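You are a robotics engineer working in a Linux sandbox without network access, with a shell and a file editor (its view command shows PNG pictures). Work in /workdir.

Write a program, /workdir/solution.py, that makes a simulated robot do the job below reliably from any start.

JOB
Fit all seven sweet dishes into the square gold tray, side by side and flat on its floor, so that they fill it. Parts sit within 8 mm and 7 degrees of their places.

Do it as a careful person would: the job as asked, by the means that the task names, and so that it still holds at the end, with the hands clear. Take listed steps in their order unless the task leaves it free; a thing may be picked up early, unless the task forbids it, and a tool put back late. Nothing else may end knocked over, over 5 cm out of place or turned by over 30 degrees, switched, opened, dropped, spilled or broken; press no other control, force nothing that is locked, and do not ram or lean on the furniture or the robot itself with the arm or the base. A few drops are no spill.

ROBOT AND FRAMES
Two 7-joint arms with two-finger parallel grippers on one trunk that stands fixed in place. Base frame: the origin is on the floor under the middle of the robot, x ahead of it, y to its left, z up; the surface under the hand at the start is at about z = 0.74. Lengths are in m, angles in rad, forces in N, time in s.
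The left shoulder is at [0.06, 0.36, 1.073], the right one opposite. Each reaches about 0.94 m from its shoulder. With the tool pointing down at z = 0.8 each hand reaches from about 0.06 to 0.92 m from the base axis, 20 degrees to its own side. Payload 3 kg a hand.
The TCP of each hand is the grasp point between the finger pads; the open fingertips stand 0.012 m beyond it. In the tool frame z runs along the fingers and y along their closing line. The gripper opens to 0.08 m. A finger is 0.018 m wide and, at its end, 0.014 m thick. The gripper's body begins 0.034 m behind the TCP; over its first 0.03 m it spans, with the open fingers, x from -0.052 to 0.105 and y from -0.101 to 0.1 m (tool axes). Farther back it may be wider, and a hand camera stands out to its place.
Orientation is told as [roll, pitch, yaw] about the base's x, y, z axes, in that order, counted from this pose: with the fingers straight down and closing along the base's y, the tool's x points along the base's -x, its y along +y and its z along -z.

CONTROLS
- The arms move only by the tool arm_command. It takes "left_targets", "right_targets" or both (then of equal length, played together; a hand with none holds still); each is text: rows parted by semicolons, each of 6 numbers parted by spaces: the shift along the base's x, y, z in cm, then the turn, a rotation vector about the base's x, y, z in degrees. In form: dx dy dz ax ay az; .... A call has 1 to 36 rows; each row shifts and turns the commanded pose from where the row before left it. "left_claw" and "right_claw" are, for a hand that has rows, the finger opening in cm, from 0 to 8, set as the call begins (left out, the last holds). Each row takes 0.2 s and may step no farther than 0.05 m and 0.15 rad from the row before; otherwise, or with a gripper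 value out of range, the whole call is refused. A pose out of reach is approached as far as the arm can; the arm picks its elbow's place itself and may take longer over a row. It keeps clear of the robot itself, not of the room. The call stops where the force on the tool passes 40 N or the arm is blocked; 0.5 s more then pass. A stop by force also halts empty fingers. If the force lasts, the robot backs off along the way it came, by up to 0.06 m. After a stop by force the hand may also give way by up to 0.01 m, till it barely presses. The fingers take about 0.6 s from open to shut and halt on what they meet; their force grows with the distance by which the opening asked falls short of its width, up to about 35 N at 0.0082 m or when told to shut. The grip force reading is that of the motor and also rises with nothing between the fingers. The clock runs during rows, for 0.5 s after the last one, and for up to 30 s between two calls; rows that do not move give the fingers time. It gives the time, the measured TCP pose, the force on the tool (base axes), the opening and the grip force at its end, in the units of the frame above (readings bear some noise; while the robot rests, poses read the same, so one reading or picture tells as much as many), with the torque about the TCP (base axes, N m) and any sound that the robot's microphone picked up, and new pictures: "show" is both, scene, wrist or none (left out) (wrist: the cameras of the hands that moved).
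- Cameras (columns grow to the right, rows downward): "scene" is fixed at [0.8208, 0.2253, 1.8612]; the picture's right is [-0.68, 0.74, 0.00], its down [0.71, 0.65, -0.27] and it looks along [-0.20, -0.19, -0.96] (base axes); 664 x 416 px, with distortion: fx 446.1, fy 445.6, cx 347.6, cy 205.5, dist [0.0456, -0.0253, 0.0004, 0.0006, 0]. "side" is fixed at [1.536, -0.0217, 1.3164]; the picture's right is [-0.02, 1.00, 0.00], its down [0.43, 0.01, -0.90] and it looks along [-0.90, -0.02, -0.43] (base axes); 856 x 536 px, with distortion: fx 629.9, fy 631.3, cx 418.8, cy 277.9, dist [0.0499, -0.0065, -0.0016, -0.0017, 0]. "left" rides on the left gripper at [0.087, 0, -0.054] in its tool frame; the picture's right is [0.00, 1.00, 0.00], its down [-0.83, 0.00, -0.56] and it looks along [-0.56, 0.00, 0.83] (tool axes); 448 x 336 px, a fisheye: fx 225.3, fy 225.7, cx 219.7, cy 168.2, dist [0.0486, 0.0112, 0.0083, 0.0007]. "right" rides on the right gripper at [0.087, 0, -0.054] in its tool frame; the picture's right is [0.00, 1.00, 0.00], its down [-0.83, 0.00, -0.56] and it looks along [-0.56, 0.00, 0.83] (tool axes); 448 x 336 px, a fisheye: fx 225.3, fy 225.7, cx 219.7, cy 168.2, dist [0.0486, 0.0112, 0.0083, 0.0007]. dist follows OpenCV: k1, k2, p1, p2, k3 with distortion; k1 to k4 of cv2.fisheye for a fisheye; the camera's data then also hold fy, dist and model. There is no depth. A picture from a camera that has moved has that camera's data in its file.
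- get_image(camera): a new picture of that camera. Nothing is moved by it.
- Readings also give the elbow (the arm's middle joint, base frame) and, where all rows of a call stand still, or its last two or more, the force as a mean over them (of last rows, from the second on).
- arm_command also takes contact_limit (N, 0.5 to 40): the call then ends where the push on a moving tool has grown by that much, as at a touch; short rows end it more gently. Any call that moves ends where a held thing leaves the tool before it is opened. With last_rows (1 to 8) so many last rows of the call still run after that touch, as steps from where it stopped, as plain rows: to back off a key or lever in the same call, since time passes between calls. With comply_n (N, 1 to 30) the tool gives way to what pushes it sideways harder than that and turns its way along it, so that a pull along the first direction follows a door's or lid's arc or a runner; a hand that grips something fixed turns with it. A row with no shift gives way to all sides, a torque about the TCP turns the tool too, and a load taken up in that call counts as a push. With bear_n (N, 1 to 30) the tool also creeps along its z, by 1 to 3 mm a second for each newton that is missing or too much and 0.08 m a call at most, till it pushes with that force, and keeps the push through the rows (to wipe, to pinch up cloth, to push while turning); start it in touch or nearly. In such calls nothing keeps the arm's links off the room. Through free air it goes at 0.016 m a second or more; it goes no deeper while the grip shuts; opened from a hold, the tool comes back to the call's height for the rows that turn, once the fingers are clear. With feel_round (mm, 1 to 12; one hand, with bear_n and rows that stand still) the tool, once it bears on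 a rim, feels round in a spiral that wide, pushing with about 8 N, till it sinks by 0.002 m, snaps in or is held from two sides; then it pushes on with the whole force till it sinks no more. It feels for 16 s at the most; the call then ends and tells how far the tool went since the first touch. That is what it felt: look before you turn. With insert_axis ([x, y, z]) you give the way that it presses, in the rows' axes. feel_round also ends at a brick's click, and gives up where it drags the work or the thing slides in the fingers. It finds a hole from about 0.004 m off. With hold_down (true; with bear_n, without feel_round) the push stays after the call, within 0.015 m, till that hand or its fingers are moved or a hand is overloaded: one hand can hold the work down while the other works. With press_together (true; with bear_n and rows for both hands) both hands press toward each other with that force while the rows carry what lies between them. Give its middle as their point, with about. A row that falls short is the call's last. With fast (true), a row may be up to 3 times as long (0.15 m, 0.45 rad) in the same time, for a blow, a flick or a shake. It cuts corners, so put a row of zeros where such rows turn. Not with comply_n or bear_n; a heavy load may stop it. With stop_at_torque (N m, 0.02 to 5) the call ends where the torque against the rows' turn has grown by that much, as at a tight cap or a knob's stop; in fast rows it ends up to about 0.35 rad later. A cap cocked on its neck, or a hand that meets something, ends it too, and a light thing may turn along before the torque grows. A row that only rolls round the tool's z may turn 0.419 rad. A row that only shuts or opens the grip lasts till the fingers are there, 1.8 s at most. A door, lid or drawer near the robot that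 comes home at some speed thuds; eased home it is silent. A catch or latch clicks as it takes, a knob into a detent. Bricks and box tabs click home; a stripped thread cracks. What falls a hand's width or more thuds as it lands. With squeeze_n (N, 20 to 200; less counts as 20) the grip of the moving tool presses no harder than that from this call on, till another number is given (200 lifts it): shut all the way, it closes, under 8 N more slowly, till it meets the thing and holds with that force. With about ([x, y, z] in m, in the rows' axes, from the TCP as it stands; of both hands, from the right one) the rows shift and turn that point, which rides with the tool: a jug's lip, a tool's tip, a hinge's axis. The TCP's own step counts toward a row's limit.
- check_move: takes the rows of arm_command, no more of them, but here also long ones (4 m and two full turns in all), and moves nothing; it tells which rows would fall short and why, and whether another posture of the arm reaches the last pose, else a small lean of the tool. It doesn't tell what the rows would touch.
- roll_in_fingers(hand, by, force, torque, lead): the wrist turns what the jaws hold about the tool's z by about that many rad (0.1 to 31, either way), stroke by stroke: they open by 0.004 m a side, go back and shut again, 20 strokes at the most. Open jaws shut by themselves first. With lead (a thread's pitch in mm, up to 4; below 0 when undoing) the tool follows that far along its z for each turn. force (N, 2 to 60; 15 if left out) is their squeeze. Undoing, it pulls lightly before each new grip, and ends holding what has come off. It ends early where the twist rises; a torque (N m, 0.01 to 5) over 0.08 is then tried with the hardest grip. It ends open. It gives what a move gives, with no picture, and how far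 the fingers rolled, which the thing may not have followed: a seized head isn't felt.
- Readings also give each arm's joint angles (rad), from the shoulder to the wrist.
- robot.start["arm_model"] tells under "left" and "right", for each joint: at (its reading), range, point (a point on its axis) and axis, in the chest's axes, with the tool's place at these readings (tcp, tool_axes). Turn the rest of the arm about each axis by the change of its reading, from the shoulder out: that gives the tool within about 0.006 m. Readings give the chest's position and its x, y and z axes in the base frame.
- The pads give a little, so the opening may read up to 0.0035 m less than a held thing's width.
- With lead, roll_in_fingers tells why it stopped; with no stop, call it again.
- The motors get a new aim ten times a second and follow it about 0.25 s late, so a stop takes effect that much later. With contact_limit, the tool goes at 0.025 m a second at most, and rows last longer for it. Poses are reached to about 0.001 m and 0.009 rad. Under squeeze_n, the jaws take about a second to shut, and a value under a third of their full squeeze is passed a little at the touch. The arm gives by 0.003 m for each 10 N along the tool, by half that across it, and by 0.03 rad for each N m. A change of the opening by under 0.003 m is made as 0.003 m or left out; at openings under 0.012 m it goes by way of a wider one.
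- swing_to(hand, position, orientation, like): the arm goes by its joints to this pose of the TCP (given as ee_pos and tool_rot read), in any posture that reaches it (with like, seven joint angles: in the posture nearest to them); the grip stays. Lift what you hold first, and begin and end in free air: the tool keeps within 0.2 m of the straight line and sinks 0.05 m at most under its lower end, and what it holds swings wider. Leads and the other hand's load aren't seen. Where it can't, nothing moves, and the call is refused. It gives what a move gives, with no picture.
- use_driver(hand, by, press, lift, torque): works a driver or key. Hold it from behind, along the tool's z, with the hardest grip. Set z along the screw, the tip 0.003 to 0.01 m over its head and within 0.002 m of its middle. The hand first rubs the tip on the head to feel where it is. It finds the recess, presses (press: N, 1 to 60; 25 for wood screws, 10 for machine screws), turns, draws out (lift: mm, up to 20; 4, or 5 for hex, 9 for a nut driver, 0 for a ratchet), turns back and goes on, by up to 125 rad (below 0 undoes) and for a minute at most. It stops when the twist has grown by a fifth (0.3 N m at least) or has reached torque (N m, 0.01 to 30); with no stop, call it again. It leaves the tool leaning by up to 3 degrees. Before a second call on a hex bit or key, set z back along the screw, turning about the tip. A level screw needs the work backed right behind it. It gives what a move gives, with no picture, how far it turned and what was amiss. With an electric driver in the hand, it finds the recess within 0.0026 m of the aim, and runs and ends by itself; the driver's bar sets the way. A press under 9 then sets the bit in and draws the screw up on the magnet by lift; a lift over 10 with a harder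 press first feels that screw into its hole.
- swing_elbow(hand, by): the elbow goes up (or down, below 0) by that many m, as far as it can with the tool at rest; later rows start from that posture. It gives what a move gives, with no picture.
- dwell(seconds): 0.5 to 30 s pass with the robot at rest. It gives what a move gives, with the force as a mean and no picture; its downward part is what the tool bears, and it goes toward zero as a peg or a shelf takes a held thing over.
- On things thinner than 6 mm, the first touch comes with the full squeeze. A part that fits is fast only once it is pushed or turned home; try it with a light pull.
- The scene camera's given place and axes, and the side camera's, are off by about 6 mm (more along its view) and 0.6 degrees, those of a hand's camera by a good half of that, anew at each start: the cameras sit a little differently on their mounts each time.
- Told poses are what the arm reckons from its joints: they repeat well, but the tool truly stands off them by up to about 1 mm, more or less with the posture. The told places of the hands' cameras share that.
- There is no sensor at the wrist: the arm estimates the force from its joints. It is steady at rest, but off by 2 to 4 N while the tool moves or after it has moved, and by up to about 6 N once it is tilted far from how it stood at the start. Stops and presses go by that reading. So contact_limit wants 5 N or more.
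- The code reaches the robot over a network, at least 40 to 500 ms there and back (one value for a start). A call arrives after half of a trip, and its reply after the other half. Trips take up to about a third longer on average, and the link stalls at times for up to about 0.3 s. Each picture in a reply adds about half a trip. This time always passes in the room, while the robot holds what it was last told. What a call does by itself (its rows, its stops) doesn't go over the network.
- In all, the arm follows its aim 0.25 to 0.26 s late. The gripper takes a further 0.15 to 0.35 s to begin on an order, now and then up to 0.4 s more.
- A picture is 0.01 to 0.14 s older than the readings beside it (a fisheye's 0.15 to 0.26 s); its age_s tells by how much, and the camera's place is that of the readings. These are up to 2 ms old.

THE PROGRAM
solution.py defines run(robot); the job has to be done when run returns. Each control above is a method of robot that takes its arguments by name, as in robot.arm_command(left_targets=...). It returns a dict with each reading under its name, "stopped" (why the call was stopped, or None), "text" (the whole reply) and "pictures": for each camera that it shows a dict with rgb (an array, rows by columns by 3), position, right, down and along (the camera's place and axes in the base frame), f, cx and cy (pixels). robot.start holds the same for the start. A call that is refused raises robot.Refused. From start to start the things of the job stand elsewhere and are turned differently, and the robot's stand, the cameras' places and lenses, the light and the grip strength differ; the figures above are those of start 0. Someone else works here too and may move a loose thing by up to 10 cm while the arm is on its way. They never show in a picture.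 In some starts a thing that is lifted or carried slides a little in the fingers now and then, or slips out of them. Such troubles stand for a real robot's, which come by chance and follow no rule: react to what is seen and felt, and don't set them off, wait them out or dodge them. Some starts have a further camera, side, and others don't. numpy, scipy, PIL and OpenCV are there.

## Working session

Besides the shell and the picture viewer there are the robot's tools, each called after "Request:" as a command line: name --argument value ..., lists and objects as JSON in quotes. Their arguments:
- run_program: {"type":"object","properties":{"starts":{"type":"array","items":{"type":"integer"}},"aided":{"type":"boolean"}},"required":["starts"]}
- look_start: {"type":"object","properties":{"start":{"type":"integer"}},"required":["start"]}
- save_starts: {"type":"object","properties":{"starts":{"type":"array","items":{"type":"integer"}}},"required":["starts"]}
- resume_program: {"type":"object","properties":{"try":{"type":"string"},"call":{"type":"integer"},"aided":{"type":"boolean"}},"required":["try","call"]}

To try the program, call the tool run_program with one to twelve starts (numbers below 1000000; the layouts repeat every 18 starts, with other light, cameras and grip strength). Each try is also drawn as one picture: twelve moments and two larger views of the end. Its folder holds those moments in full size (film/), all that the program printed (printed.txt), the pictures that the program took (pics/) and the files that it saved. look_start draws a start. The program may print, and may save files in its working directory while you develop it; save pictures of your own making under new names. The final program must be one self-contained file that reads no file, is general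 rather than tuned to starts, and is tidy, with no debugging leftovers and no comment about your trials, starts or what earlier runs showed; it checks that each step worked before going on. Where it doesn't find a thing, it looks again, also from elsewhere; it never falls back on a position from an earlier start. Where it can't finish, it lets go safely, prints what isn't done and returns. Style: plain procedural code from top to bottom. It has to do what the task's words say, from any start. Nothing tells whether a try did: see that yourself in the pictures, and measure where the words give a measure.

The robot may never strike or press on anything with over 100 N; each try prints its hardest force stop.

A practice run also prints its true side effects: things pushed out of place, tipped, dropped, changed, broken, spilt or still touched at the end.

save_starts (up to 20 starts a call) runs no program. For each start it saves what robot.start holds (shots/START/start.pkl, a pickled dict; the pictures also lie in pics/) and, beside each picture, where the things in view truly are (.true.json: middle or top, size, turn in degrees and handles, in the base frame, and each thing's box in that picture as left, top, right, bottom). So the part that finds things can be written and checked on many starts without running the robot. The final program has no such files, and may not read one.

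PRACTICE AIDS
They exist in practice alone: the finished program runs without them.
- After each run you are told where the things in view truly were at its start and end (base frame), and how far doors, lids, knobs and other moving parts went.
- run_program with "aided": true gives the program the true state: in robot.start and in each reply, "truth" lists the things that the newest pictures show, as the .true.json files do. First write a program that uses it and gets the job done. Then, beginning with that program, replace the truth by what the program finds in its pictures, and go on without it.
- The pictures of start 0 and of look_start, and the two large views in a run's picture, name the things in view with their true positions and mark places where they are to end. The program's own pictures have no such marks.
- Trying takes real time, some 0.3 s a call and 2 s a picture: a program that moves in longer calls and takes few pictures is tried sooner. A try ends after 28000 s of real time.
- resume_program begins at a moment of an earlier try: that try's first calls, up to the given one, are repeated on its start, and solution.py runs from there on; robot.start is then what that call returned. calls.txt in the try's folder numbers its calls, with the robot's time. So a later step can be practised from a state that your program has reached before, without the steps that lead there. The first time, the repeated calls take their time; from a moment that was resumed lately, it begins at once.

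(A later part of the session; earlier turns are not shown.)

View /workdir/view/a.png

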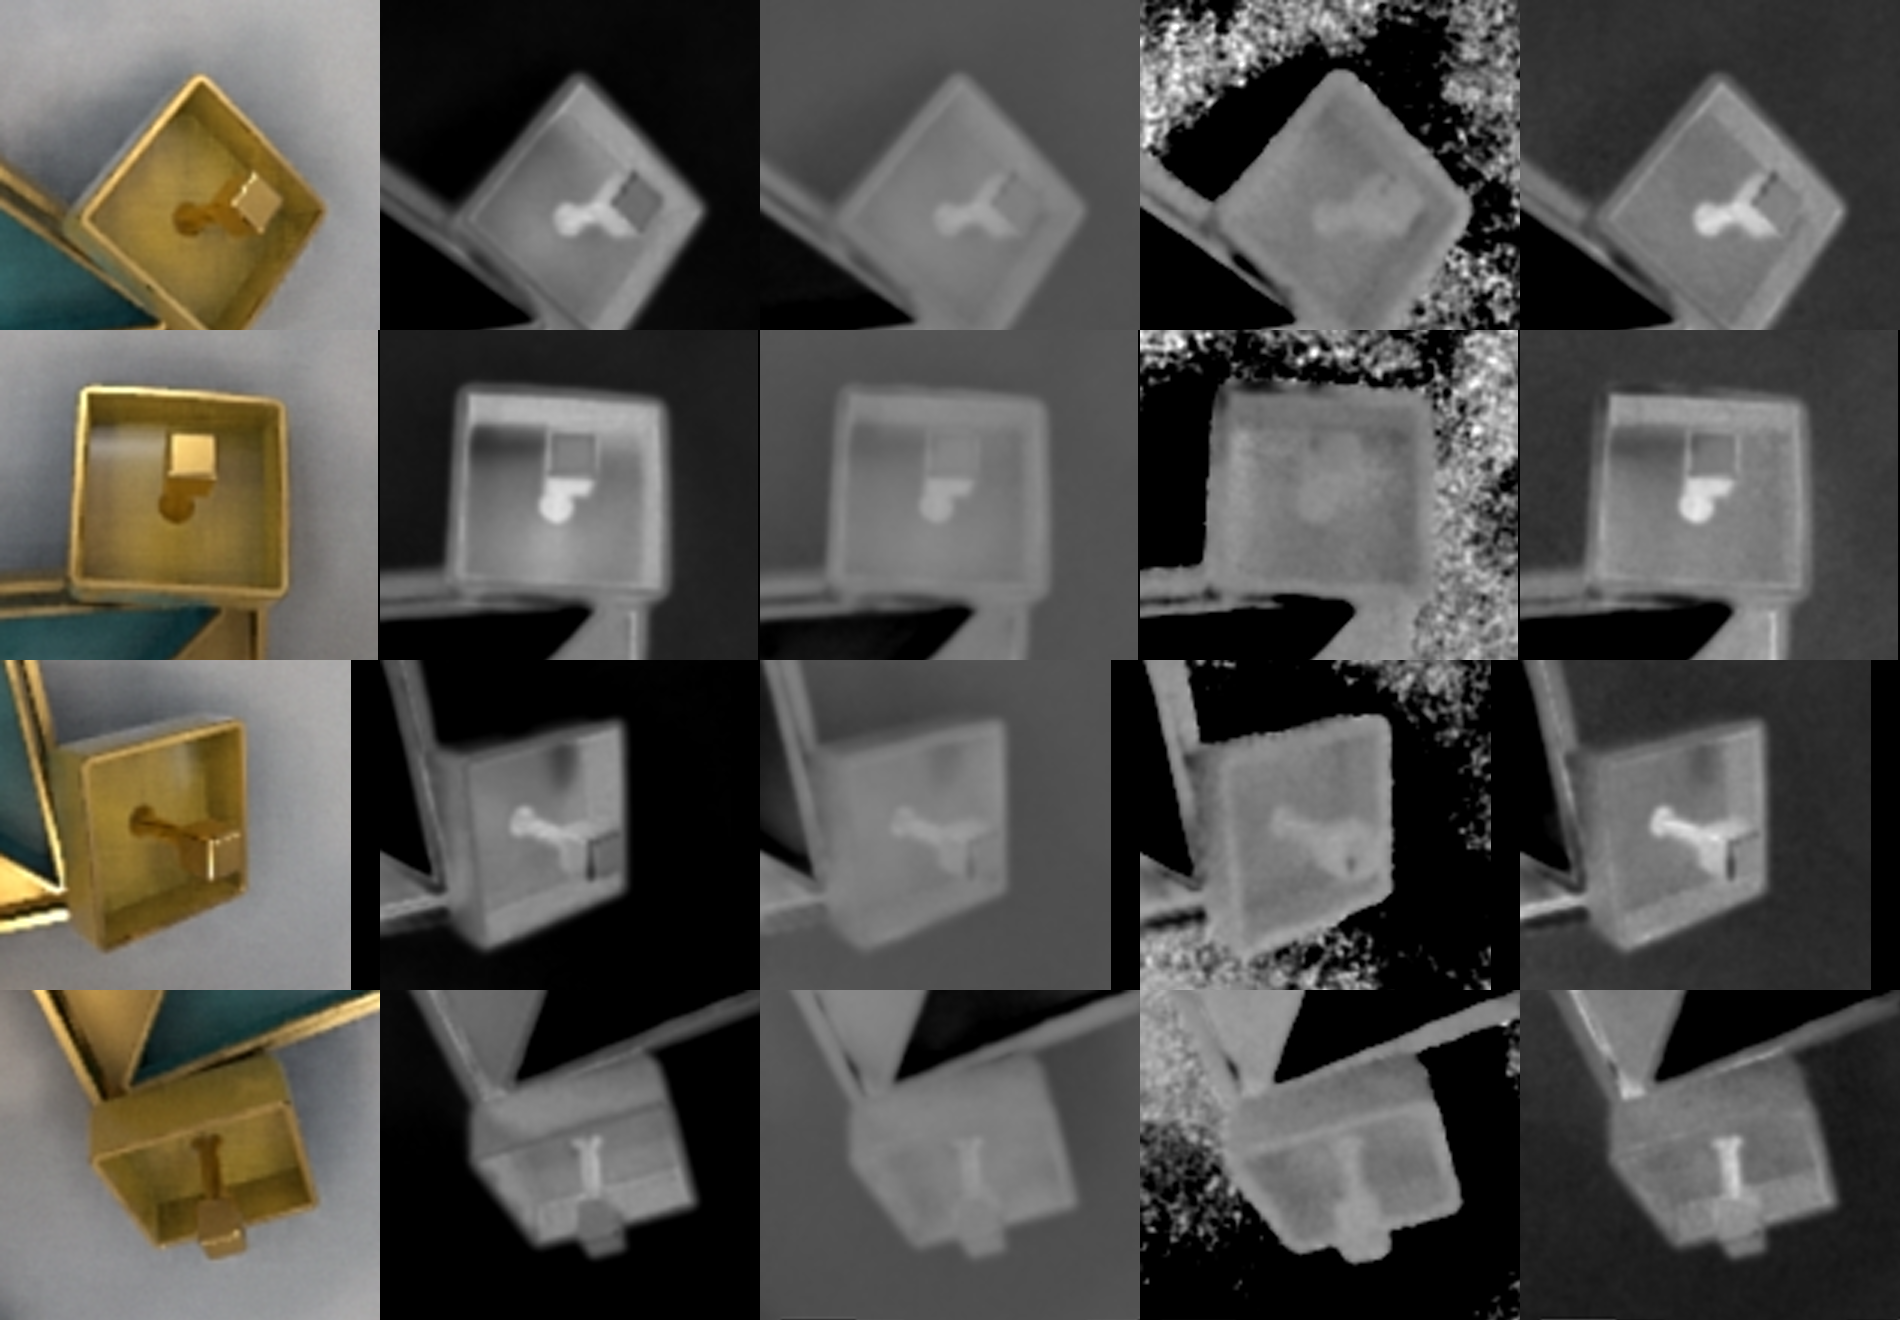

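```bash
cd /workdir && wc -l dev/*.py && sed -n 1,420p dev/core.py
```

```text
    17 dev/basic.py
  1231 dev/core.py
   966 dev/core_v1.py
  1165 dev/core_v2.py
  1215 dev/core_v3.py
    70 dev/det0.py
    34 dev/epi.py
    22 dev/exp1.py
    59 dev/exp_elbow.py
   103 dev/fit0.py
    28 dev/hook_drop.py
    18 dev/lib0.py
     5 dev/m2.py
     8 dev/mont.py
    12 dev/r.py
     7 dev/t16.py
    21 dev/t16b.py
    14 dev/t16c.py
    33 dev/t_cal.py
     9 dev/t_cal2.py
     6 dev/t_conf.py
    16 dev/t_drop.py
    15 dev/t_fp.py
    19 dev/t_grip.py
    13 dev/t_grip2.py
    13 dev/t_grip3.py
    35 dev/t_grip4.py
    21 dev/t_grip5.py
    17 dev/t_group.py
    16 dev/t_insp.py
    14 dev/t_obst.py
    18 dev/t_obst2.py
    19 dev/t_ov.py
    49 dev/t_place.py
    13 dev/t_place2.py
    13 dev/t_sq.py
    10 dev/t_track.py
    31 dev/t_tray.py
    37 dev/t_tumble.py
    18 dev/t_wall.py
    64 dev/tumble.py
    36 dev/util.py
    93 dev/wrap.py
     7 dev/z.py
  5630 total
"""Fit the seven sweet dishes, a tangram, into the square gold tray.

The hand cameras survey the table and are calibrated on the tray. Each dish is then taken by its
knob, measured in the fingers above the tray, and lowered into the middle of the room left for it.
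Poses are 4 x 4 matrices in the base frame. A dish's origin is on its underside, below the knob.
"""
import itertools

import cv2
import numpy as np
from scipy.optimize import least_squares, minimize
from scipy.spatial.transform import Rotation

# ---------------------------------------------------------------- measures (m, rad)

TABLE_Z = 0.74
TRAY_HALF, TRAY_WALL, TRAY_HEIGHT, TRAY_FLOOR = 0.117, 0.004, 0.022, 0.008
DISH_HEIGHT, DISH_WALL, DISH_CORNER, DISH_PLAY = 0.025, 0.0036, 0.004, 0.001
KNOB, KNOB_Z, STEM_RADIUS, STEM_Z = 0.016, 0.046, 0.007, 0.005
UNIT = 0.055  # a quarter of the tangram's side
ROOT2 = np.sqrt(2)
CORNERS = {
    'large': [(-2, 0), (2, 0), (0, 2)],
    'medium': [(-ROOT2, 0), (ROOT2, 0), (0, ROOT2)],
    'small': [(-1, 0), (1, 0), (0, 1)],
    'square': [(0, 0), (ROOT2, 0), (ROOT2, ROOT2), (0, ROOT2)],
    'slanted': [(0, 0), (2, 0), (3, 1), (1, 1)],
    'back-slanted': [(1, 0), (3, 0), (2, 1), (0, 1)],
}
SYMMETRY = {'large': 1, 'medium': 1, 'small': 1, 'square': 4, 'slanted': 2, 'back-slanted': 2, 'tray': 4}
# The tangram's square: kind, middle in UNITs from the tray's middle, turn in degrees.
SLOTS = [('large', -4 / 3, 0, -90), ('large', 0, 4 / 3, 180), ('medium', 4 / 3, -4 / 3, -135),
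         ('slanted', -0.5, -1.5, 0), ('square', 1, 0, 45), ('small', 5 / 3, 1, 90), ('small', 0, -2 / 3, 0)]

HANDS = ('left', 'right')
SHOULDER = {'left': np.array([0.06, 0.36, 1.073]), 'right': np.array([0.06, -0.36, 1.073])}
ARM_LENGTH, WRIST_BACK, WRIST_ASIDE = 0.716, 0.207, 0.088
SIDE = {'left': 1, 'right': -1}
SPIN_MIDDLE, SPIN_RANGE = -np.pi / 4, 2.86  # of the last joint
DOWN = np.diag([-1.0, 1.0, -1.0, 1.0])
# Survey poses of the tool: x, y, z, pitch.
SURVEY = {'left': [(0.48, 0.44, 0.99, 0.25), (0.73, 0.44, 0.98, 0), (0.73, 0.16, 0.98, 0), (0.48, 0.16, 0.99, 0.25)],
          'right': [(0.48, -0.31, 0.99, 0.25), (0.73, -0.31, 0.98, 0), (0.73, -0.08, 0.98, 0), (0.48, -0.08, 0.99, 0.25)]}
# The underside of the gripper's body and of its camera, in the tool frame.
HAND_POINTS = np.array([(x, y, -0.034) for x in (-0.035, 0, 0.035) for y in np.linspace(-0.1, 0.1, 9)]
                       + [(x, y, -0.034) for x in (-0.052, 0.06, 0.085, 0.105) for y in (-0.025, 0, 0.025)])
OPENING_CM = 3.2
CARRY = TRAY_FLOOR + KNOB_Z + KNOB / 2 + 0.018  # a carried dish's underside, over the table


# ---------------------------------------------------------------- geometry

def pose_at(position=(0, 0, 0), turn=(0, 0, 0)):
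    pose = np.eye(4)
    pose[:3, :3] = Rotation.from_rotvec(turn).as_matrix()
    pose[:3, 3] = position
    return pose


def flat_pose(x, y, z, yaw):
    return pose_at((x, y, z), (0, 0, yaw))


def raised(pose, by):
    return pose_at((0, 0, by)) @ pose


def at_level(pose, z):
    return raised(pose, z - pose[2, 3])


def inverse(pose):
    return np.linalg.inv(pose)


def apply(pose, points):
    return points @ pose[:3, :3].T + pose[:3, 3]


def turn_of(pose):
    return Rotation.from_matrix(pose[:3, :3]).as_rotvec()


def yaw_of(pose):
    return np.arctan2(-pose[0, 1], pose[1, 1])


def tilt_of(pose):
    return np.arccos(np.clip(pose[2, 2], -1, 1))


def wrap(angle, period=2 * np.pi):
    return (angle + period / 2) % period - period / 2


def apart(a, b):
    """The distance and the angle between two poses."""
    return np.linalg.norm(a[:3, 3] - b[:3, 3]), np.linalg.norm(turn_of(inverse(a) @ b))


def at_height(points, z):
    return np.column_stack([points, np.full(len(points), z)])


def outward(polygon):
    along = np.roll(polygon, -1, 0) - polygon
    return along[:, ::-1] * (1, -1) / np.linalg.norm(along, axis=1, keepdims=True)


def inset(polygon, by):
    after = outward(polygon)
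    before = np.roll(after, 1, 0)
    return polygon - by * (before + after) / (1 + (before * after).sum(1, keepdims=True))


def rounded(polygon):
    angles = np.arctan2(*outward(polygon).T[::-1])
    points = []
    for centre, before, after in zip(inset(polygon, DISH_CORNER), np.roll(angles, 1), angles):
        arc = before + np.linspace(0, 1, 4) * wrap(after - before)
        points.append(centre + DISH_CORNER * np.column_stack([np.cos(arc), np.sin(arc)]))
    return np.vstack(points)


def distance_outside(points, polygon):
    """How far each point lies outside a convex polygon; below zero within it."""
    normals = outward(polygon)
    return (points @ normals.T - (polygon * normals).sum(1)).max(1)


SQUARE = np.array([(-1.0, -1.0), (1.0, -1.0), (1.0, 1.0), (-1.0, 1.0)])
OUTLINE = {kind: inset((np.array(corners) - np.mean(corners, 0)) * UNIT, DISH_PLAY) for kind, corners in CORNERS.items()}
OUTLINE['tray'] = SQUARE * TRAY_HALF
FOOT = {kind: rounded(polygon) for kind, polygon in OUTLINE.items()}


def footprint(kind, pose):
    return apply(pose, at_height(FOOT[kind], 0))[:, :2]


def gap_between(a, b):
    """The clear distance between two convex polygons; below zero where they overlap."""
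    return max(((q @ outward(p).T).min(0) - (p * outward(p)).sum(1)).max() for p, q in ((a, b), (b, a)))


OUTER, INNER, BASE, STEM = range(4)  # a rim's two edges, the lower edge of its wall, the round foot of the knob's stem


def edge_model(kind):
    """Points on a thing's edges, each with the level direction that leads away from the gold."""
    polygon, normals = OUTLINE[kind], outward(OUTLINE[kind])
    height, wall = (TRAY_HEIGHT, TRAY_WALL) if kind == 'tray' else (DISH_HEIGHT, DISH_WALL)
    bend = np.arccos((normals * np.roll(normals, 1, 0)).sum(1))
    margin = 0.001 + 0.005 * np.tan(bend / 2)
    rows = []
    for side, (a, b, normal) in enumerate(zip(polygon, np.roll(polygon, -1, 0), normals)):
        length = np.linalg.norm(b - a)
        first, last = margin[side], length - margin[(side + 1) % len(polygon)]
        for s in np.linspace(first, last, int((last - first) / 0.003)):
            point = a + (b - a) * s / length
            rows.append((*(point + 0.0002 * normal), height, *normal, 0, side, OUTER))
            rows.append((*(point - wall * normal), height, *-normal, 0, side, INNER))
            if kind == 'tray':
                rows.append((*(point - 0.0007 * normal), 0.0005, *normal, 0, side, BASE))
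    if kind == 'square':
        for angle in np.linspace(0, 2 * np.pi, 36, endpoint=False):
            normal = np.array([np.cos(angle), np.sin(angle)])
            rows.append((*(STEM_RADIUS * normal), STEM_Z, *normal, 0, len(polygon), STEM))
    rows = np.array(rows)
    return {'point': rows[:, :3], 'fall': rows[:, 3:6], 'side': rows[:, 6], 'role': rows[:, 7]}


EDGES = {kind: edge_model(kind) for kind in OUTLINE}


# ---------------------------------------------------------------- cameras

def to_pixels(view, local):
    """The pixels of points given in the camera's own frame."""
    k = view['dist']
    if view['fisheye']:
        radius = np.hypot(local[..., 0], local[..., 1]) + 1e-12
        angle = np.minimum(np.arctan2(radius, local[..., 2]), 1.5)
        a2 = angle * angle
        xy = local[..., :2] * (angle * (1 + a2 * (k[0] + a2 * (k[1] + a2 * (k[2] + a2 * k[3])))) / radius)[..., None]
    else:
        x, y = local[..., 0] / local[..., 2], local[..., 1] / local[..., 2]
        r2 = np.minimum(x * x + y * y, 1.5)
        gain = 1 + r2 * (k[0] + r2 * (k[1] + r2 * k[4]))
        xy = np.stack([x * gain + 2 * k[2] * x * y + k[3] * (r2 + 2 * x * x),
                       y * gain + 2 * k[3] * x * y + k[2] * (r2 + 2 * y * y)], -1)
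    return xy * view['focal'] + view['centre']


def project(view, points):
    return to_pixels(view, (points - view['pose'][:3, 3]) @ view['pose'][:3, :3])


def sample(image, pixels, mode=cv2.INTER_LINEAR):
    """The image's values at an array of pixels; NaN where it shows nothing."""
    grid = pixels.reshape(len(pixels), -1, 2).astype(np.float32)
    values = cv2.remap(image, grid, None, mode, borderMode=cv2.BORDER_CONSTANT, borderValue=(np.nan,) * 3)
    return values.reshape(pixels.shape[:-1] + image.shape[2:])


def blank_out(view, points):
    """Mark as unseen what lies behind these points of the tool's frame."""
    pixels = project(view, apply(view['tool'], np.array(points))).round().astype(np.int32)
    mask = cv2.fillConvexPoly(np.zeros(view['image'].shape[:2], np.uint8), cv2.convexHull(pixels), 1)
    view['image'][cv2.dilate(mask, np.ones((3, 3), np.uint8)) > 0] = np.nan


def blank_out_hand(view):
    """Mark the gripper's body, the fingers and the lens's dark corners as unseen."""
    rows, columns = np.indices(view['image'].shape[:2])
    body = project(view, apply(view['tool'], np.array([(0.022, y, -0.0335) for y in np.linspace(-0.13, 0.13, 15)])))
    view['image'][rows > np.interp(columns, *body.T) - 1.5] = np.nan
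    view['image'][np.hypot(columns - view['centre'][0], rows - view['centre'][1]) > 1.15 * view['focal'][0]] = np.nan
    for sign in (-1, 1):
        pad, back = sign * (view['width'] / 2 - 0.0005), sign * (view['width'] / 2 + 0.014)
        blank_out(view, list(itertools.product((-0.01, 0.01), (pad, back), (-0.012, 0.013))))
        blank_out(view, [(x, y + sign * dy, z) for x in (-0.012, 0.012) for y in (pad, back)
                         for dy, z in ((0.002, 0.002), (0.016, -0.018), (0.016, -0.036))])


def aim_view(job, view):
    """Give a view its camera's calibrated place, and the picture with the table's grey as white."""
    mount = job['mount'].get(view['camera'], np.zeros(6))
    view['pose'] = view['told'] @ pose_at(mount[:3], mount[3:])
    rgb = view['rgb'].astype(np.float32)
    pixels = rgb[::4, ::4].reshape(-1, 3)
    pixels = pixels[pixels.max(1) > np.percentile(pixels.max(1), 20)]
    colourfulness = np.ptp(pixels, axis=1) / (pixels.max(1) + 1)
    white = np.median(pixels[colourfulness <= np.percentile(colourfulness, 25)], 0)
    view['image'] = rgb / np.maximum(white, 1)
    if view['camera'] in HANDS:
        blank_out_hand(view)
    return view


def look(job, camera):
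    picture = job['robot'].get_image(camera=camera)['pictures'][camera]
    told = np.eye(4)
    told[:3, :3] = Rotation.from_matrix(np.column_stack([picture[k] for k in ('right', 'down', 'along')])).as_matrix()
    told[:3, 3] = picture['position']
    view = {'camera': camera, 'told': told, 'rgb': picture['rgb'], 'dist': picture['dist'],
            'fisheye': picture['model'] == 'fisheye', 'focal': np.array([picture['f'], picture['fy']]),
            'centre': np.array([picture['cx'], picture['cy']])}
    if camera in HANDS:
        view.update(tool=tool_pose(job, camera), width=job['reading'][camera + '_width'])
    return aim_view(job, view)


# ---------------------------------------------------------------- finding outlines

CELL = 0.002


def plane_points(plane, half, cell):
    x, y = np.meshgrid(np.arange(-half[0], half[0], cell), np.arange(-half[1], half[1], cell))
    return apply(plane, np.stack([x, y, np.zeros_like(x)], -1))


def goldness(image):
    return (image @ (0.5, 0.5, -1.0) / np.sqrt(image.mean(-1) + 0.1)).astype(np.float32)


def gold_map(views, plane, half):
    """How golden each cell of a plane looks, from the views that see it best; NaN where none does."""
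    points = plane_points(plane, half, CELL)
    total, weights = np.zeros(points.shape[:2]), np.zeros(points.shape[:2])
    for view in views:
        gold = sample(goldness(view['image']), project(view, points))
        rays = view['pose'][:3, 3] - points
        weight = np.isfinite(gold) * (rays @ plane[:3, 2] / np.linalg.norm(rays, axis=-1) ** 2) ** 8
        total += weight * np.nan_to_num(gold)
        weights += weight
    return (total / np.where(weights > 0, weights, np.nan)).astype(np.float32)


def running_sums(gold, direction, border):
    """Sums along lines of the evidence for a rim that faces this way: for a step, and for a ridge."""
    rows, columns = gold.shape
    size = int(np.hypot(rows, columns)) + 4
    c, s = np.cos(direction), np.sin(direction)
    warp = np.array([[c, -s, (columns - (c - s) * size) / 2], [s, c, (rows - (s + c) * size) / 2]])
    turned = cv2.warpAffine(gold, warp, (size, size), flags=cv2.INTER_LINEAR | cv2.WARP_INVERSE_MAP, borderValue=np.nan)
    turned = (turned + np.roll(turned, 1, 0) + np.roll(turned, -1, 0)) / 3
    outside = np.nan_to_num(np.clip((turned - np.roll(turned, -3, 1)) / 0.10, -0.5, 1), nan=0.3)
    inside = np.nan_to_num(np.clip((turned - np.roll(turned, 3, 1)) / 0.06, -0.5, 1), nan=0.3)
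    warp[:, 2] += border
    return [cv2.warpAffine(np.cumsum(evidence, 0), warp, (columns + 2 * border, rows + 2 * border),
                           borderMode=cv2.BORDER_REPLICATE) for evidence in (outside, (outside + inside) / 2)]


def find_outlines(views, kinds, plane, half, count):
    """The likeliest poses, best first, of things of these kinds whose rims lie in the plane."""
    gold = gold_map(views, plane, half)
    rows, columns = gold.shape
    border = int(1.5 * TRAY_HALF / CELL)
    best = {kind: np.full(gold.shape, -1, np.float32) for kind in kinds}
    best_yaw = {kind: np.zeros(gold.shape) for kind in kinds}
    for base in np.radians(np.arange(0, 45, 3)):  # all sides run at multiples of 45 degrees
        sums = [running_sums(gold, base + eighth * np.pi / 4, border) for eighth in range(8)]
        for kind in kinds:
            rim = inset(OUTLINE[kind], DISH_WALL / 2)
            for yaw in base + np.arange(8 // SYMMETRY[kind]) * np.pi / 4:
                corners = apply(flat_pose(0, 0, 0, yaw), at_height(rim, 0))[:, :2] / CELL
                sides = []
                for a, b, normal in zip(corners, np.roll(corners, -1, 0), outward(corners)):
                    eighth = round((np.arctan2(normal[1], normal[0]) - base) / (np.pi / 4)) % 8
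                    image = sums[eighth][kind not in ('square', 'tray')]
                    length = np.linalg.norm(b - a)
                    ends = [cv2.getRectSubPix(image, (columns, rows),
                                              a + (b - a) * s / length + border + ((columns - 1) / 2, (rows - 1) / 2))
                            for s in (3.5, length - 3.5)]
                    sides.append((ends[1] - ends[0]) / np.float32(length - 7))
                score = (np.mean(sides, 0) + np.min(sides, 0)) / 2
                best_yaw[kind][score > best[kind]] = yaw
                np.maximum(best[kind], score, out=best[kind])
    found = []
    for kind in kinds:
        height = EDGES[kind]['point'][0, 2]
        for _ in range(count):
            row, column = np.unravel_index(best[kind].argmax(), gold.shape)
            pose = plane @ flat_pose(column * CELL - half[0], row * CELL - half[1], -height, best_yaw[kind][row, column])
            found.append({'kind': kind, 'pose': pose, 'likeness': float(best[kind][row, column])})
            best[kind][max(row - 6, 0):row + 7, max(column - 6, 0):column + 7] = -1
    return sorted(found, key=lambda thing: -thing['likeness'])


# ---------------------------------------------------------------- fitting rims to pictures

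def blocked(points, eye, polygon, low, high):
    """Which of the lines of sight from the points to the eye pass through an upright prism."""
    normals = np.vstack([at_height(outward(polygon), 0), (0, 0, -1), (0, 0, 1)])
    offsets = np.append((polygon * outward(polygon)).sum(1), (-low, high))
    rate = (eye - points) @ normals.T + 1e-12
    crossing = (offsets - points @ normals.T) / rate
    return np.where(rate < 0, crossing, 0).max(1).clip(0) < np.where(rate > 0, crossing, 1).min(1).clip(max=1)


def hidden(points, eye, thing, others):
    """Which points of a thing its own knob or another dish hides."""
    result = np.zeros(len(points), bool)
    for dish in [thing] + [other for other in others if other is not thing]:
        if dish['kind'] == 'tray' or np.linalg.norm(dish['pose'][:2, 3] - thing['pose'][:2, 3]) > 0.32:
            continue
        into = inverse(dish['pose'])
        local, local_eye = apply(into, points), apply(into, eye)
        result |= blocked(local, local_eye, SQUARE * (KNOB / 2 + 0.002), KNOB_Z - 0.010, KNOB_Z + 0.010)
        result |= blocked(local, local_eye, SQUARE * 0.005, 0, KNOB_Z)
        if dish is not thing:
            result |= blocked(local, local_eye, inset(OUTLINE[dish['kind']], -0.0005), 0, DISH_HEIGHT + 0.0005)
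    return result


def visible_edges(thing, view, others):
    """The points of a thing's edges that should show in a view, with the colour channels that show each."""
    edges, pose, eye = EDGES[thing['kind']], thing['pose'], view['pose'][:3, 3]
    points, fall, role = apply(pose, edges['point']), edges['fall'] @ pose[:3, :3].T, edges['role']
    rays = eye - points
    rise = np.maximum(rays @ pose[:3, 2], 1e-6)
    facing = (rays * fall).sum(1) / rise  # above zero where the wall below the edge is seen
    slant = np.linalg.norm(rays, axis=1) / rise
    silhouette = (role == OUTER) & (facing < 0.05)
    close_by = np.linalg.norm(rays, axis=1) < 0.19
    use = (np.abs(facing) < 1.5) & (slant < np.where(role == STEM, 1.6, 3)) | silhouette & close_by & (slant < 6)
    use &= ~hidden(points, eye, thing, others)
    for tray in (other for other in others if other['kind'] == 'tray' and thing['kind'] != 'tray'):
        behind = points - rays * ((points[:, 2] - tray['pose'][2, 3] - TRAY_HEIGHT) / rays[:, 2])[:, None]
        use &= ~silhouette | (np.abs(apply(inverse(tray['pose']), behind)[:, :2]).max(1) > TRAY_HALF + 0.004)
    gains = np.tile((1.0, 0, 0, 0), (len(points), 1))
    if thing['kind'] == 'square':
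        gains[~silhouette] = (0, 0.3, 1.5, 0)
        gains[role == STEM] = (0, 0, 0, 1)
    if thing['kind'] == 'tray':  # seen at a glancing angle, its polished wall mirrors the table
        gains[role == INNER] = (0, 1, 0, 0)
        use &= np.select([role == OUTER, role == BASE], [facing < 0.35, facing > 0.3], np.abs(facing - 0.25) < 0.75)
    return points[use], fall[use], gains[use], edges['side'][use]


def colour_channels(strips):
    """Measures in which gold exceeds what lies beside it: yellowness, brightness, hue and redness."""
    red, green, blue = np.moveaxis(strips, 2, 0)
    light = np.nanmean(strips, axis=(1, 2))[:, None] + 0.15
    return np.stack([((red + green) / 2 - blue) / light, (red - 0.4 * green) / light,
                     (red - green) / (np.abs(red - blue) + 0.02), (red - 1.3 * green) / light], 2)


def measure_edges(thing, view, others, reach):
    """For each visible edge point: its offset in pixels to the nearest fitting edge, and that one's strength."""
    points, fall, gains, side = visible_edges(thing, view, others)
    if not len(points):
        return None
    pixels = project(view, points)
    slopes = np.stack([(project(view, points + 1e-5 * axis) - pixels) / 1e-5 for axis in np.eye(3)], 2)
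    along = np.einsum('nij,nj->ni', slopes, np.cross(thing['pose'][:3, 2], fall))
    along /= np.linalg.norm(along, axis=1, keepdims=True)
    across = along[:, ::-1] * (1, -1)
    across *= np.sign(np.einsum('ni,nij,nj->n', across, slopes, fall))[:, None]
    steps = np.arange(-reach - 1, reach + 1.1, 0.5)
    strip = sample(view['image'], pixels[:, None, None] + steps[:, None, None] * across[:, None, None]
                   + np.arange(-2, 3)[:, None] * along[:, None, None], cv2.INTER_CUBIC).mean(2)
    seen = np.isfinite(strip[:, len(steps) // 2 - 4:len(steps) // 2 + 5]).all((1, 2))
    if not seen.any():
        return None
    strip, rows = strip[seen], np.arange(seen.sum())
    profile = colour_channels(strip) * gains[seen, None]
    drop = np.nan_to_num(profile[:, :-2] - profile[:, 2:]).max(2)
    before, middle, after = drop[:, :-2], drop[:, 1:-1], drop[:, 2:]
    peaks = np.where((middle >= before) & (middle > after), middle.clip(0), 0)
    k = (np.sqrt(peaks) * np.exp(-0.5 * (steps[2:-2] / reach) ** 2)).argmax(1)
    bend = np.minimum(before - 2 * middle + after, -1e-9)[rows, k]
    offset = steps[2:-2][k] + (0.25 * (before - after)[rows, k] / bend).clip(-0.5, 0.5)
    return {'point': points[seen], 'offset': offset, 'strength': peaks[rows, k], 'side': side[seen],
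            'gradient': np.einsum('ni,nij->nj', across, slopes)[seen], 'pixel': pixels[seen], 'across': across[seen]}


def motion_slopes(edges, frame):
```

```bash
cd /workdir && sed -n 420,830p dev/core.py
```

```text
def motion_slopes(edges, frame):
    """How each edge's offset changes as its point shifts along, and turns about, a frame's axes."""
    gradient, axes = edges['gradient'], frame[:3, :3]
    return np.hstack([gradient @ axes, np.cross(edges['point'] - frame[:3, 3], gradient) @ axes])


def fit(job, things, views, play, reaches, others, frame=None, calibrate=False):
    """Move things by about `play` till their rims lie on the edges: each in its own axes, or as one in a frame's.

    To calibrate, the cameras may move too: on their mounts, and in each view by what the arm misjudges.
    """
    starts = [thing['pose'] for thing in things]
    frames = starts if frame is None else [frame]
    plays = [play] * len(frames) + ([MOUNT_PLAY] * len(HANDS) + [ARM_PLAY] * len(views) if calibrate else [])
    sigma, state = np.ravel(plays), np.zeros((len(plays), 6))
    mounts, strays = np.split(state[len(frames):], [len(HANDS)])
    if calibrate:
        mounts[:] = [job['mount'][hand] for hand in HANDS]
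    for reach in reaches:
        normal, pull = np.diag(sigma ** -2.0), -state.ravel() / sigma ** 2
        for (i, thing), (j, view) in itertools.product(enumerate(things), enumerate(views)):
            edges, blocks = measure_edges(thing, view, others, reach), [i % len(frames)]
            if edges is None:
                continue
            slopes = motion_slopes(edges, frames[blocks[0]] @ pose_at(state[blocks[0], :3]))
            if calibrate:
                slopes = np.hstack([slopes] + 2 * [-motion_slopes(edges, view['pose'])])
                blocks += [len(frames) + HANDS.index(view['camera']), len(frames) + len(HANDS) + j]
            index = (6 * np.array(blocks)[:, None] + np.arange(6)).ravel()
            weight = (edges['strength'] / 0.05).clip(0, 1) ** 2 / (1 + (4 * edges['offset'] / reach) ** 2)
            normal[np.ix_(index, index)] += slopes.T @ (slopes * weight[:, None])
            pull[index] += slopes.T @ (weight * edges['offset'])
        state += np.linalg.solve(normal, pull).reshape(-1, 6)
        for thing, start, (base, change) in zip(things, starts, itertools.cycle(zip(frames, state))):
            thing['pose'] = base @ pose_at(change[:3], change[3:]) @ inverse(base) @ start
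        job['mount'].update(zip(HANDS, mounts))
        for view, stray in zip(views, strays):
            view['pose'] = view['told'] @ pose_at(*np.split(job['mount'][view['camera']] + stray, 2))


def support(thing, views, others):
    """How well the pictures bear a pose out, from 0 to 1, and on how many edge points that rests."""
    sides, hits = [np.zeros(0)], [np.zeros(0, bool)]
    for view in views:
        edges = measure_edges(thing, view, others, 4)
        if edges is not None:
            leeway = 1 + 0.0003 * np.linalg.norm(edges['gradient'], axis=1)
            sides.append(edges['side'])
            hits.append((np.abs(edges['offset']) < leeway) & (edges['strength'] > 0.015))
    sides, hits = np.concatenate(sides), np.concatenate(hits)
    if len(hits) < 20:
        return 0.0, len(hits)
    shares = [(hits[sides == side].sum() + 5 * hits.mean()) / ((sides == side).sum() + 5) for side in set(sides)]
    return float((hits.mean() + min(shares)) / 2), len(hits)


FIXED = 1e-6
SLIDING = np.array([0.01, 0.01, FIXED, FIXED, FIXED, 0.1])  # flat on what it stands on
RESTING = np.array([0.0006, 0.0006, FIXED, FIXED, FIXED, 0.008])
FREE = np.array([0.01, 0.01, 0.01, 0.2, 0.2, 0.1])
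IN_FINGERS = np.array([0.002, 0.0003, 0.002, 0.008, 0.025, 0.008])
MOUNT_PLAY = np.repeat((0.005, 0.01), 3)
ARM_PLAY = np.repeat((0.0005, 0.001), 3)
WIDE, NARROW = (10, 10, 7, 5, 3, 2, 2), (4, 3, 2, 2)
SURE = 0.6


def best_fit(job, kind, poses, views, play, reaches, others, frame=None, least_points=0):
    """Fit a thing from each of these poses; gives the result that the views bear out best."""
    things = [{'kind': kind, 'pose': pose} for pose in poses]
    for thing in things:
        fit(job, [thing], views, play, reaches, others, frame)
        thing['support'], thing['points'] = support(thing, views, others)
    return max((thing for thing in things if thing['points'] >= least_points),
               key=lambda thing: thing['support'], default={'support': 0, 'points': 0})


# ---------------------------------------------------------------- moving

def tool_pose(job, hand):
    pose = np.eye(4)
    pose[:3, :3] = Rotation.from_euler('xyz', job['reading'][hand + '_tool_rot']).as_matrix()
    pose[:3, 3] = job['reading'][hand + '_ee_pos']
    return pose @ DOWN


def tool_down(position, yaw=0.0, pitch=0.0):
    return flat_pose(*position, yaw) @ pose_at(turn=(0, pitch, 0)) @ DOWN


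def bearing(hand, pose):
    """The direction from the shoulder to a pose."""
    away = pose[:3, 3] - SHOULDER[hand]
    return np.arctan2(away[1], away[0])


def spin(hand, pose):
    """About how far the tool is turned from where the last joint's mid-range would put it."""
    return wrap(yaw_of(pose) - bearing(hand, pose) - SIDE[hand] * SPIN_MIDDLE)


def stretch(hand, pose):
    """The distance from the shoulder to the wrist at a pose of the tool."""
    away = apply(pose, np.array([0, 0, -WRIST_BACK])) - SHOULDER[hand]
    along = away @ pose[:3, 2]
    return np.hypot(along, np.sqrt(away @ away - along ** 2) - WRIST_ASIDE)


def posture(job, hand, goal):
    """Joint angles for a pose of the tool, with the elbow up and a little inward, away from the room's walls."""
    start = job['robot'].start
    model = start['arm_model'][hand]
    tool = pose_at(model['tcp'], Rotation.from_matrix(np.transpose(model['tool_axes'])).as_rotvec())

    def errors(angles):
        pose = pose_at(start['chest position'])
        for change, point, axis in zip(angles - model['at'], np.array(model['point']), np.array(model['axis'])):
            pose = pose @ pose_at(point, axis * change) @ pose_at(-point)
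        error = inverse(goal) @ pose @ tool
        return [*error[:3, 3], *turn_of(error), 0.01 * (angles[2] + 0.25 * np.tanh(3 * angles[1]))]

    low, high = np.transpose(model['range']) + [[0.05], [-0.05]]
    guess = [-SIDE[hand] * bearing(hand, goal), 0.3, 0, 2, 0, 0.9, SPIN_MIDDLE + SIDE[hand] * spin(hand, goal)]
    return least_squares(errors, np.clip(guess, low + 0.01, high - 0.01), bounds=(low, high)).x


def rows_between(hand, start, goal, step, turn_step):
    """Rows along the straight line, turning the way round that the last joint allows, and the pose they end at.

    The robot takes rows in hundredths, so each row makes up for the rounding of those before it.
    """
    twist = spin(hand, goal) + bearing(hand, goal) - spin(hand, start) - bearing(hand, start)
    lean = turn_of(flat_pose(0, 0, 0, -twist) @ goal @ inverse(start))
    shift = goal[:3, 3] - start[:3, 3]
    count = int(max(np.linalg.norm(shift) / step, (abs(twist) + np.linalg.norm(lean)) / turn_step)) + 1
    rows, pose = [], start
    for part in np.arange(1, count + 1) / count:
        turn = turn_of(flat_pose(0, 0, 0, twist * part) @ pose_at(turn=lean * part) @ start @ inverse(pose))
        row = np.round([*(100 * (start[:3, 3] + shift * part - pose[:3, 3])), *np.degrees(turn)], 2)
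        pose = pose_at(pose[:3, 3] + row[:3] / 100, turn_of(pose_at(turn=np.radians(row[3:])) @ pose))
        rows.append(' '.join(f'{value:.2f}' for value in row))
    return rows, pose


def can_follow(job, hand, poses):
    """Whether the arm can go through these poses from where it stands."""
    poses = [job['aim'][hand]] + poses
    rows = [row for a, b in zip(poses, poses[1:]) for row in rows_between(hand, a, b, 0.3, 1.0)[0]]
    try:
        return 'fall short' not in job['robot'].check_move(**{hand + '_targets': ';'.join(rows)})['text']
    except job['robot'].Refused:
        return False


STILL = '0 0 0 0 0 0'


def play_rows(job, hand, rows, **options):
    """Tells whether the rows ran to their end; if not, the robot goes on from where the tool stands."""
    for first in range(0, len(rows), 36):
        job['reading'] = job['robot'].arm_command(**{hand + '_targets': ';'.join(rows[first:first + 36])}, **options)
        if job['reading']['stopped'] or 'out of reach' in job['reading']['text']:
            job['aim'][hand] = tool_pose(job, hand)
            return False
    return True


def move(job, hand, goal, step=0.04, **options):
    """Go straight to a pose and come to rest; tells whether the tool got there."""
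    rows, aim = rows_between(hand, job['aim'][hand], goal, step, 0.14)
    if not play_rows(job, hand, rows + [STILL] * 2, **options):
        return False
    error = inverse(aim) @ tool_pose(job, hand)
    job['aim'][hand] = aim @ pose_at(error[:3, 3] / 4, turn_of(error) / 4)  # wears off what a stop left over
    return np.linalg.norm(error[:3, 3]) < 0.004 and np.linalg.norm(turn_of(error)) < 0.04


def creep(job, hand, goal, step=0.002):
    """Go slowly to a pose, and stop at a touch."""
    return move(job, hand, goal, step, contact_limit=8)


def set_fingers(job, hand, opening_cm):
    play_rows(job, hand, [STILL], **{hand + '_claw': opening_cm})


def holds_knob(job, hand):
    return abs(job['reading'][hand + '_width'] - KNOB) < 0.004


def travel_height(job):
    return job['table'] + CARRY + KNOB_Z + 0.03


def rise(job, hand, height):
    pose = job['aim'][hand]
    return pose[2, 3] > height - 0.005 or move(job, hand, at_level(pose, height))


def swing(job, hand, goal):
    """Take an empty hand to a pose by the joints, so that the elbow ends where it should."""
    angles = Rotation.from_matrix((goal @ DOWN)[:3, :3]).as_euler('xyz')
    try:
        job['reading'] = job['robot'].swing_to(hand=hand, position=goal[:3, 3].tolist(), orientation=angles.tolist(),
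                                               like=posture(job, hand, goal).tolist())
    except job['robot'].Refused:
        return move(job, hand, goal)
    there = not job['reading']['stopped'] and apart(tool_pose(job, hand), goal)[0] < 0.004
    job['aim'][hand] = goal if there else tool_pose(job, hand)
    return there


def park(job, hand):
    goal = tool_down((0.41, job['middle'] + 0.42 * SIDE[hand], TABLE_Z + 0.22))
    if apart(job['aim'][hand], goal)[0] > 0.01:
        rise(job, hand, travel_height(job))
        swing(job, hand, goal)


def travel(job, hand, goal):
    """Take a hand to a pose, above all things on the way, with the other hand out of the way."""
    park(job, HANDS[1 - HANDS.index(hand)])
    above = at_level(goal, max(goal[2, 3], travel_height(job)))
    return (rise(job, hand, travel_height(job)) and (move if job['held'] else swing)(job, hand, above)
            and move(job, hand, goal))


# ---------------------------------------------------------------- surveying

TABLE_HALF = (0.38, 0.68)


def table_plane(job, height):
    return pose_at((0.6, 0.04, job['table'] + height))


def others_than(job, thing):
    """The other things whose places are known."""
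    return [other for other in [job['tray']] + job['dishes'] if other is not thing and not other['lost']]


def near_views(thing, views):
    return [view for view in views if np.linalg.norm(view['pose'][:2, 3] - thing['pose'][:2, 3]) < 0.36]


def clearance(thing, others):
    """The least distance, seen from above, between a thing and any of the others."""
    foot = footprint(thing['kind'], thing['pose'])
    return min((gap_between(foot, footprint(other['kind'], other['pose'])) for other in others), default=1.0)


def sweep(job, yaw):
    """Views of the whole table from both hands."""
    views = []
    for hand in HANDS:
        for x, y, z, pitch in SURVEY[hand]:
            travel(job, hand, tool_down((x, y, z), yaw, pitch))
            views.append(look(job, hand))
    return views


def circle_tray(job):
    """Views of the tray with each hand turned various ways; they tell how the cameras sit on the hands."""
    views = []
    for hand in HANDS[::-1]:
        middle = job['tray']['pose'][:3, 3]
        for yaw, height, pitch in ((-1.3, 0.19, 0.15), (0.0, 0.15, 0.3), (1.3, 0.19, 0.15)):
            travel(job, hand, tool_down(middle + (0, 0, height), bearing(hand, job['tray']['pose']) + yaw, pitch))
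            views.append(look(job, hand))
    return views


def find_dishes(job, views):
    """The dishes that stand on the table, the surest first, no more of a kind than the set has."""
    found = [dish for dish in find_outlines(views, list(CORNERS), table_plane(job, DISH_HEIGHT), TABLE_HALF, 4)
             if dish['likeness'] > 0.3 and clearance(dish, [job['tray']]) > -0.004]
    for dish in found:
        dish.update(best_fit(job, dish['kind'], [dish['pose']], near_views(dish, views), SLIDING, NARROW * 2, [job['tray']]))
    wanted, dishes = [kind for kind, *_ in SLOTS], []
    for dish in sorted(found, key=lambda dish: -dish['support'] - dish['likeness']):
        family = dish['kind'].replace('back-', '')
        if dish['support'] > 0.5 and family in wanted and clearance(dish, dishes) > -0.004:
            wanted.remove(family)
            dishes.append({**dish, 'lost': False, 'seated': False, 'tries': 0, 'searches': 0, 'failed': []})
    return dishes


def find_obstacles(job, views):
    """Places where every view shows something other than the table at the height of the gripper's body."""
    points = plane_points(table_plane(job, 0.09), (0.5, 0.8), 0.01)
    golds = np.array([sample(goldness(view['image']), project(view, points)) for view in views])
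    solid = np.isfinite(golds).any(0) & (np.nan_to_num(golds, nan=1).min(0) > 0.12)
    solid = cv2.morphologyEx(solid.astype(np.uint8), cv2.MORPH_CLOSE, np.ones((3, 3), np.uint8))
    solid = cv2.morphologyEx(solid, cv2.MORPH_OPEN, np.ones((7, 7), np.uint8))
    places = points[solid > cv2.erode(solid, np.ones((3, 3), np.uint8))][:, :2]
    return places[distance_outside(places, footprint('tray', job['tray']['pose'])) > 0.04]


def survey(job, yaw):
    """Find the tray, the seven dishes and what stands in the way; tells whether all were found."""
    job.update(table=TABLE_Z, mount={hand: np.zeros(6) for hand in HANDS}, dishes=[])
    views = sweep(job, yaw)
    tray = find_outlines(views, ['tray'], table_plane(job, TRAY_HEIGHT), TABLE_HALF, 1)[0]
    if tray['likeness'] < 0.4:
        return False
    job['tray'] = tray = {**tray, 'lost': False, 'searches': 0}
    job['middle'] = np.clip(tray['pose'][1, 3], -0.1, 0.12)
    views += circle_tray(job)
    play = np.array([0.01, 0.01, 0.001, FIXED, FIXED, 0.1])
    fit(job, [tray], near_views(tray, views), play, (14, 14) + WIDE, [], calibrate=True)
    job['table'] = tray['pose'][2, 3]
    views = [aim_view(job, view) for view in views]
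    job['dishes'] = find_dishes(job, views)
    things = [tray] + job['dishes']
    fit(job, things, views, play * (1, 1, 0.2, 1, 1, 1), NARROW, things, calibrate=True)
    job['table'] = tray['pose'][2, 3]
    job['obstacles'] = find_obstacles(job, views + [look(job, 'scene')])
    feet = np.vstack([footprint(thing['kind'], thing['pose']) for thing in things])
    job['area'] = feet.min(0), feet.max(0)
    return len(job['dishes']) == len(SLOTS) and support(tray, near_views(tray, views), things)[0] > 0.75


# ---------------------------------------------------------------- keeping track

def confirm(job, thing, views, play, reaches):
    """Measure a thing anew from its last pose: True if it is there, False if not, None if the views can't tell."""
    others = others_than(job, thing)
    should_show = support(thing, views, others)[1] >= 40
    best = best_fit(job, thing['kind'], [thing['pose']], views, play, reaches, others)
    if should_show and best['support'] < 0.85:  # a rim has several edges, and the fit may have taken the wrong one
        poses = [best['pose'] @ pose_at((x, y, 0)) for x, y in itertools.product((-0.0025, 0, 0.0025), repeat=2)]
        beside = best_fit(job, thing['kind'], poses, views, play, NARROW[1:], others)
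        best = beside if beside['support'] > best['support'] + 0.1 else best
    if best['support'] > SURE:
        thing['pose'] = best['pose']
        return True
    return False if should_show and best['support'] < 0.4 else None


def lose(thing):
    thing.update(lost=True, seated=False)


def shift_tray(job, pose):
    """Take a new pose for the tray; the dishes in it go along."""
    for dish in job['dishes']:
        if dish['seated']:
            dish['pose'] = pose @ inverse(job['tray']['pose']) @ dish['pose']
    job['tray']['pose'] = pose


def watch_tray(job, views):
    """Measure the tray and the dishes in it anew, as one piece; tells whether none of them is missed."""
    tray, seated = job['tray'], [dish for dish in job['dishes'] if dish['seated']]
    group = [dict(thing) for thing in [tray] + seated]
    around = group + [dish for dish in job['dishes'] if not dish['seated'] and not dish['lost']]
    fit(job, group, views, RESTING, NARROW, around, tray['pose'])
    scores, counts = np.transpose([support(thing, views, around) for thing in group])
    if counts.sum() >= 40 and scores @ counts < 0.4 * counts.sum():
        print('The tray is no longer seen where it was.')
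        lose(tray)
        return False
    if scores @ counts > SURE * counts.sum():
        shift_tray(job, group[0]['pose'])
    doubted = [dish for dish, score in zip(seated, scores[1:]) if score < 0.8]
    missed = [dish for dish in doubted if confirm(job, dish, views, RESTING, NARROW) is False]
    for dish in missed:
        print(f"The {dish['kind']} dish is no longer seen in its place in the tray.")
        lose(dish)
    return not missed


def ground_at(job, place):
    """The height of the table at a place, or of the tray's floor."""
    in_tray = np.abs(apply(inverse(job['tray']['pose']), place)[:2]).max() < TRAY_HALF
    return job['table'] + TRAY_FLOOR * in_tray


def levelled(job, pose):
    """The pose that a dish comes to if it settles flat on what lies below it."""
    return flat_pose(*pose[:2, 3], ground_at(job, pose[:3, 3]), yaw_of(pose))


def stands(job, dish):
    """Whether a dish's whole underside is down on the table or the tray's floor."""
    heights = apply(dish['pose'], at_height(FOOT[dish['kind']], 0))[:, 2] - ground_at(job, dish['pose'][:3, 3])
    return heights.min() < 0.003 and heights.max() < 0.006


def is_in_slot(job, dish):
    error = inverse(job['tray']['pose'] @ dish['slot']) @ dish['pose']
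    return (stands(job, dish) and np.linalg.norm(apply(error, np.array([0, 0, DISH_HEIGHT]))[:2]) < 0.005
            and abs(wrap(yaw_of(error), 2 * np.pi / SYMMETRY[dish['kind']])) < 0.07)


def views_of(job, place, height, turns):
    """Views of a place, turned by these angles from straight outward: from the hand at work, else the nearer."""
    held = job['held']
    hand = held['hand'] if held else min(HANDS, key=lambda hand: np.linalg.norm(SHOULDER[hand][:2] - place[:2]))
    away = place[:2] - SHOULDER[hand][:2]
    spot = SHOULDER[hand][:2] + away * np.clip(np.linalg.norm(away), 0.36, 0.74) / np.linalg.norm(away)
    spot[1] = np.clip(spot[1], job['area'][0][1] + 0.1, job['area'][1][1])
    views = []
    for turn in turns:
        travel(job, hand, tool_down((*spot, job['table'] + height), np.arctan2(away[1], away[0]) + turn, 0.15))
        views.append(look(job, hand))
        if held:
            blank_out(views[-1], apply(held['grip'], np.vstack([EDGES[held['kind']]['point'] * (1.1, 1.1, z) for z in (0, 1)])))
    return views
```

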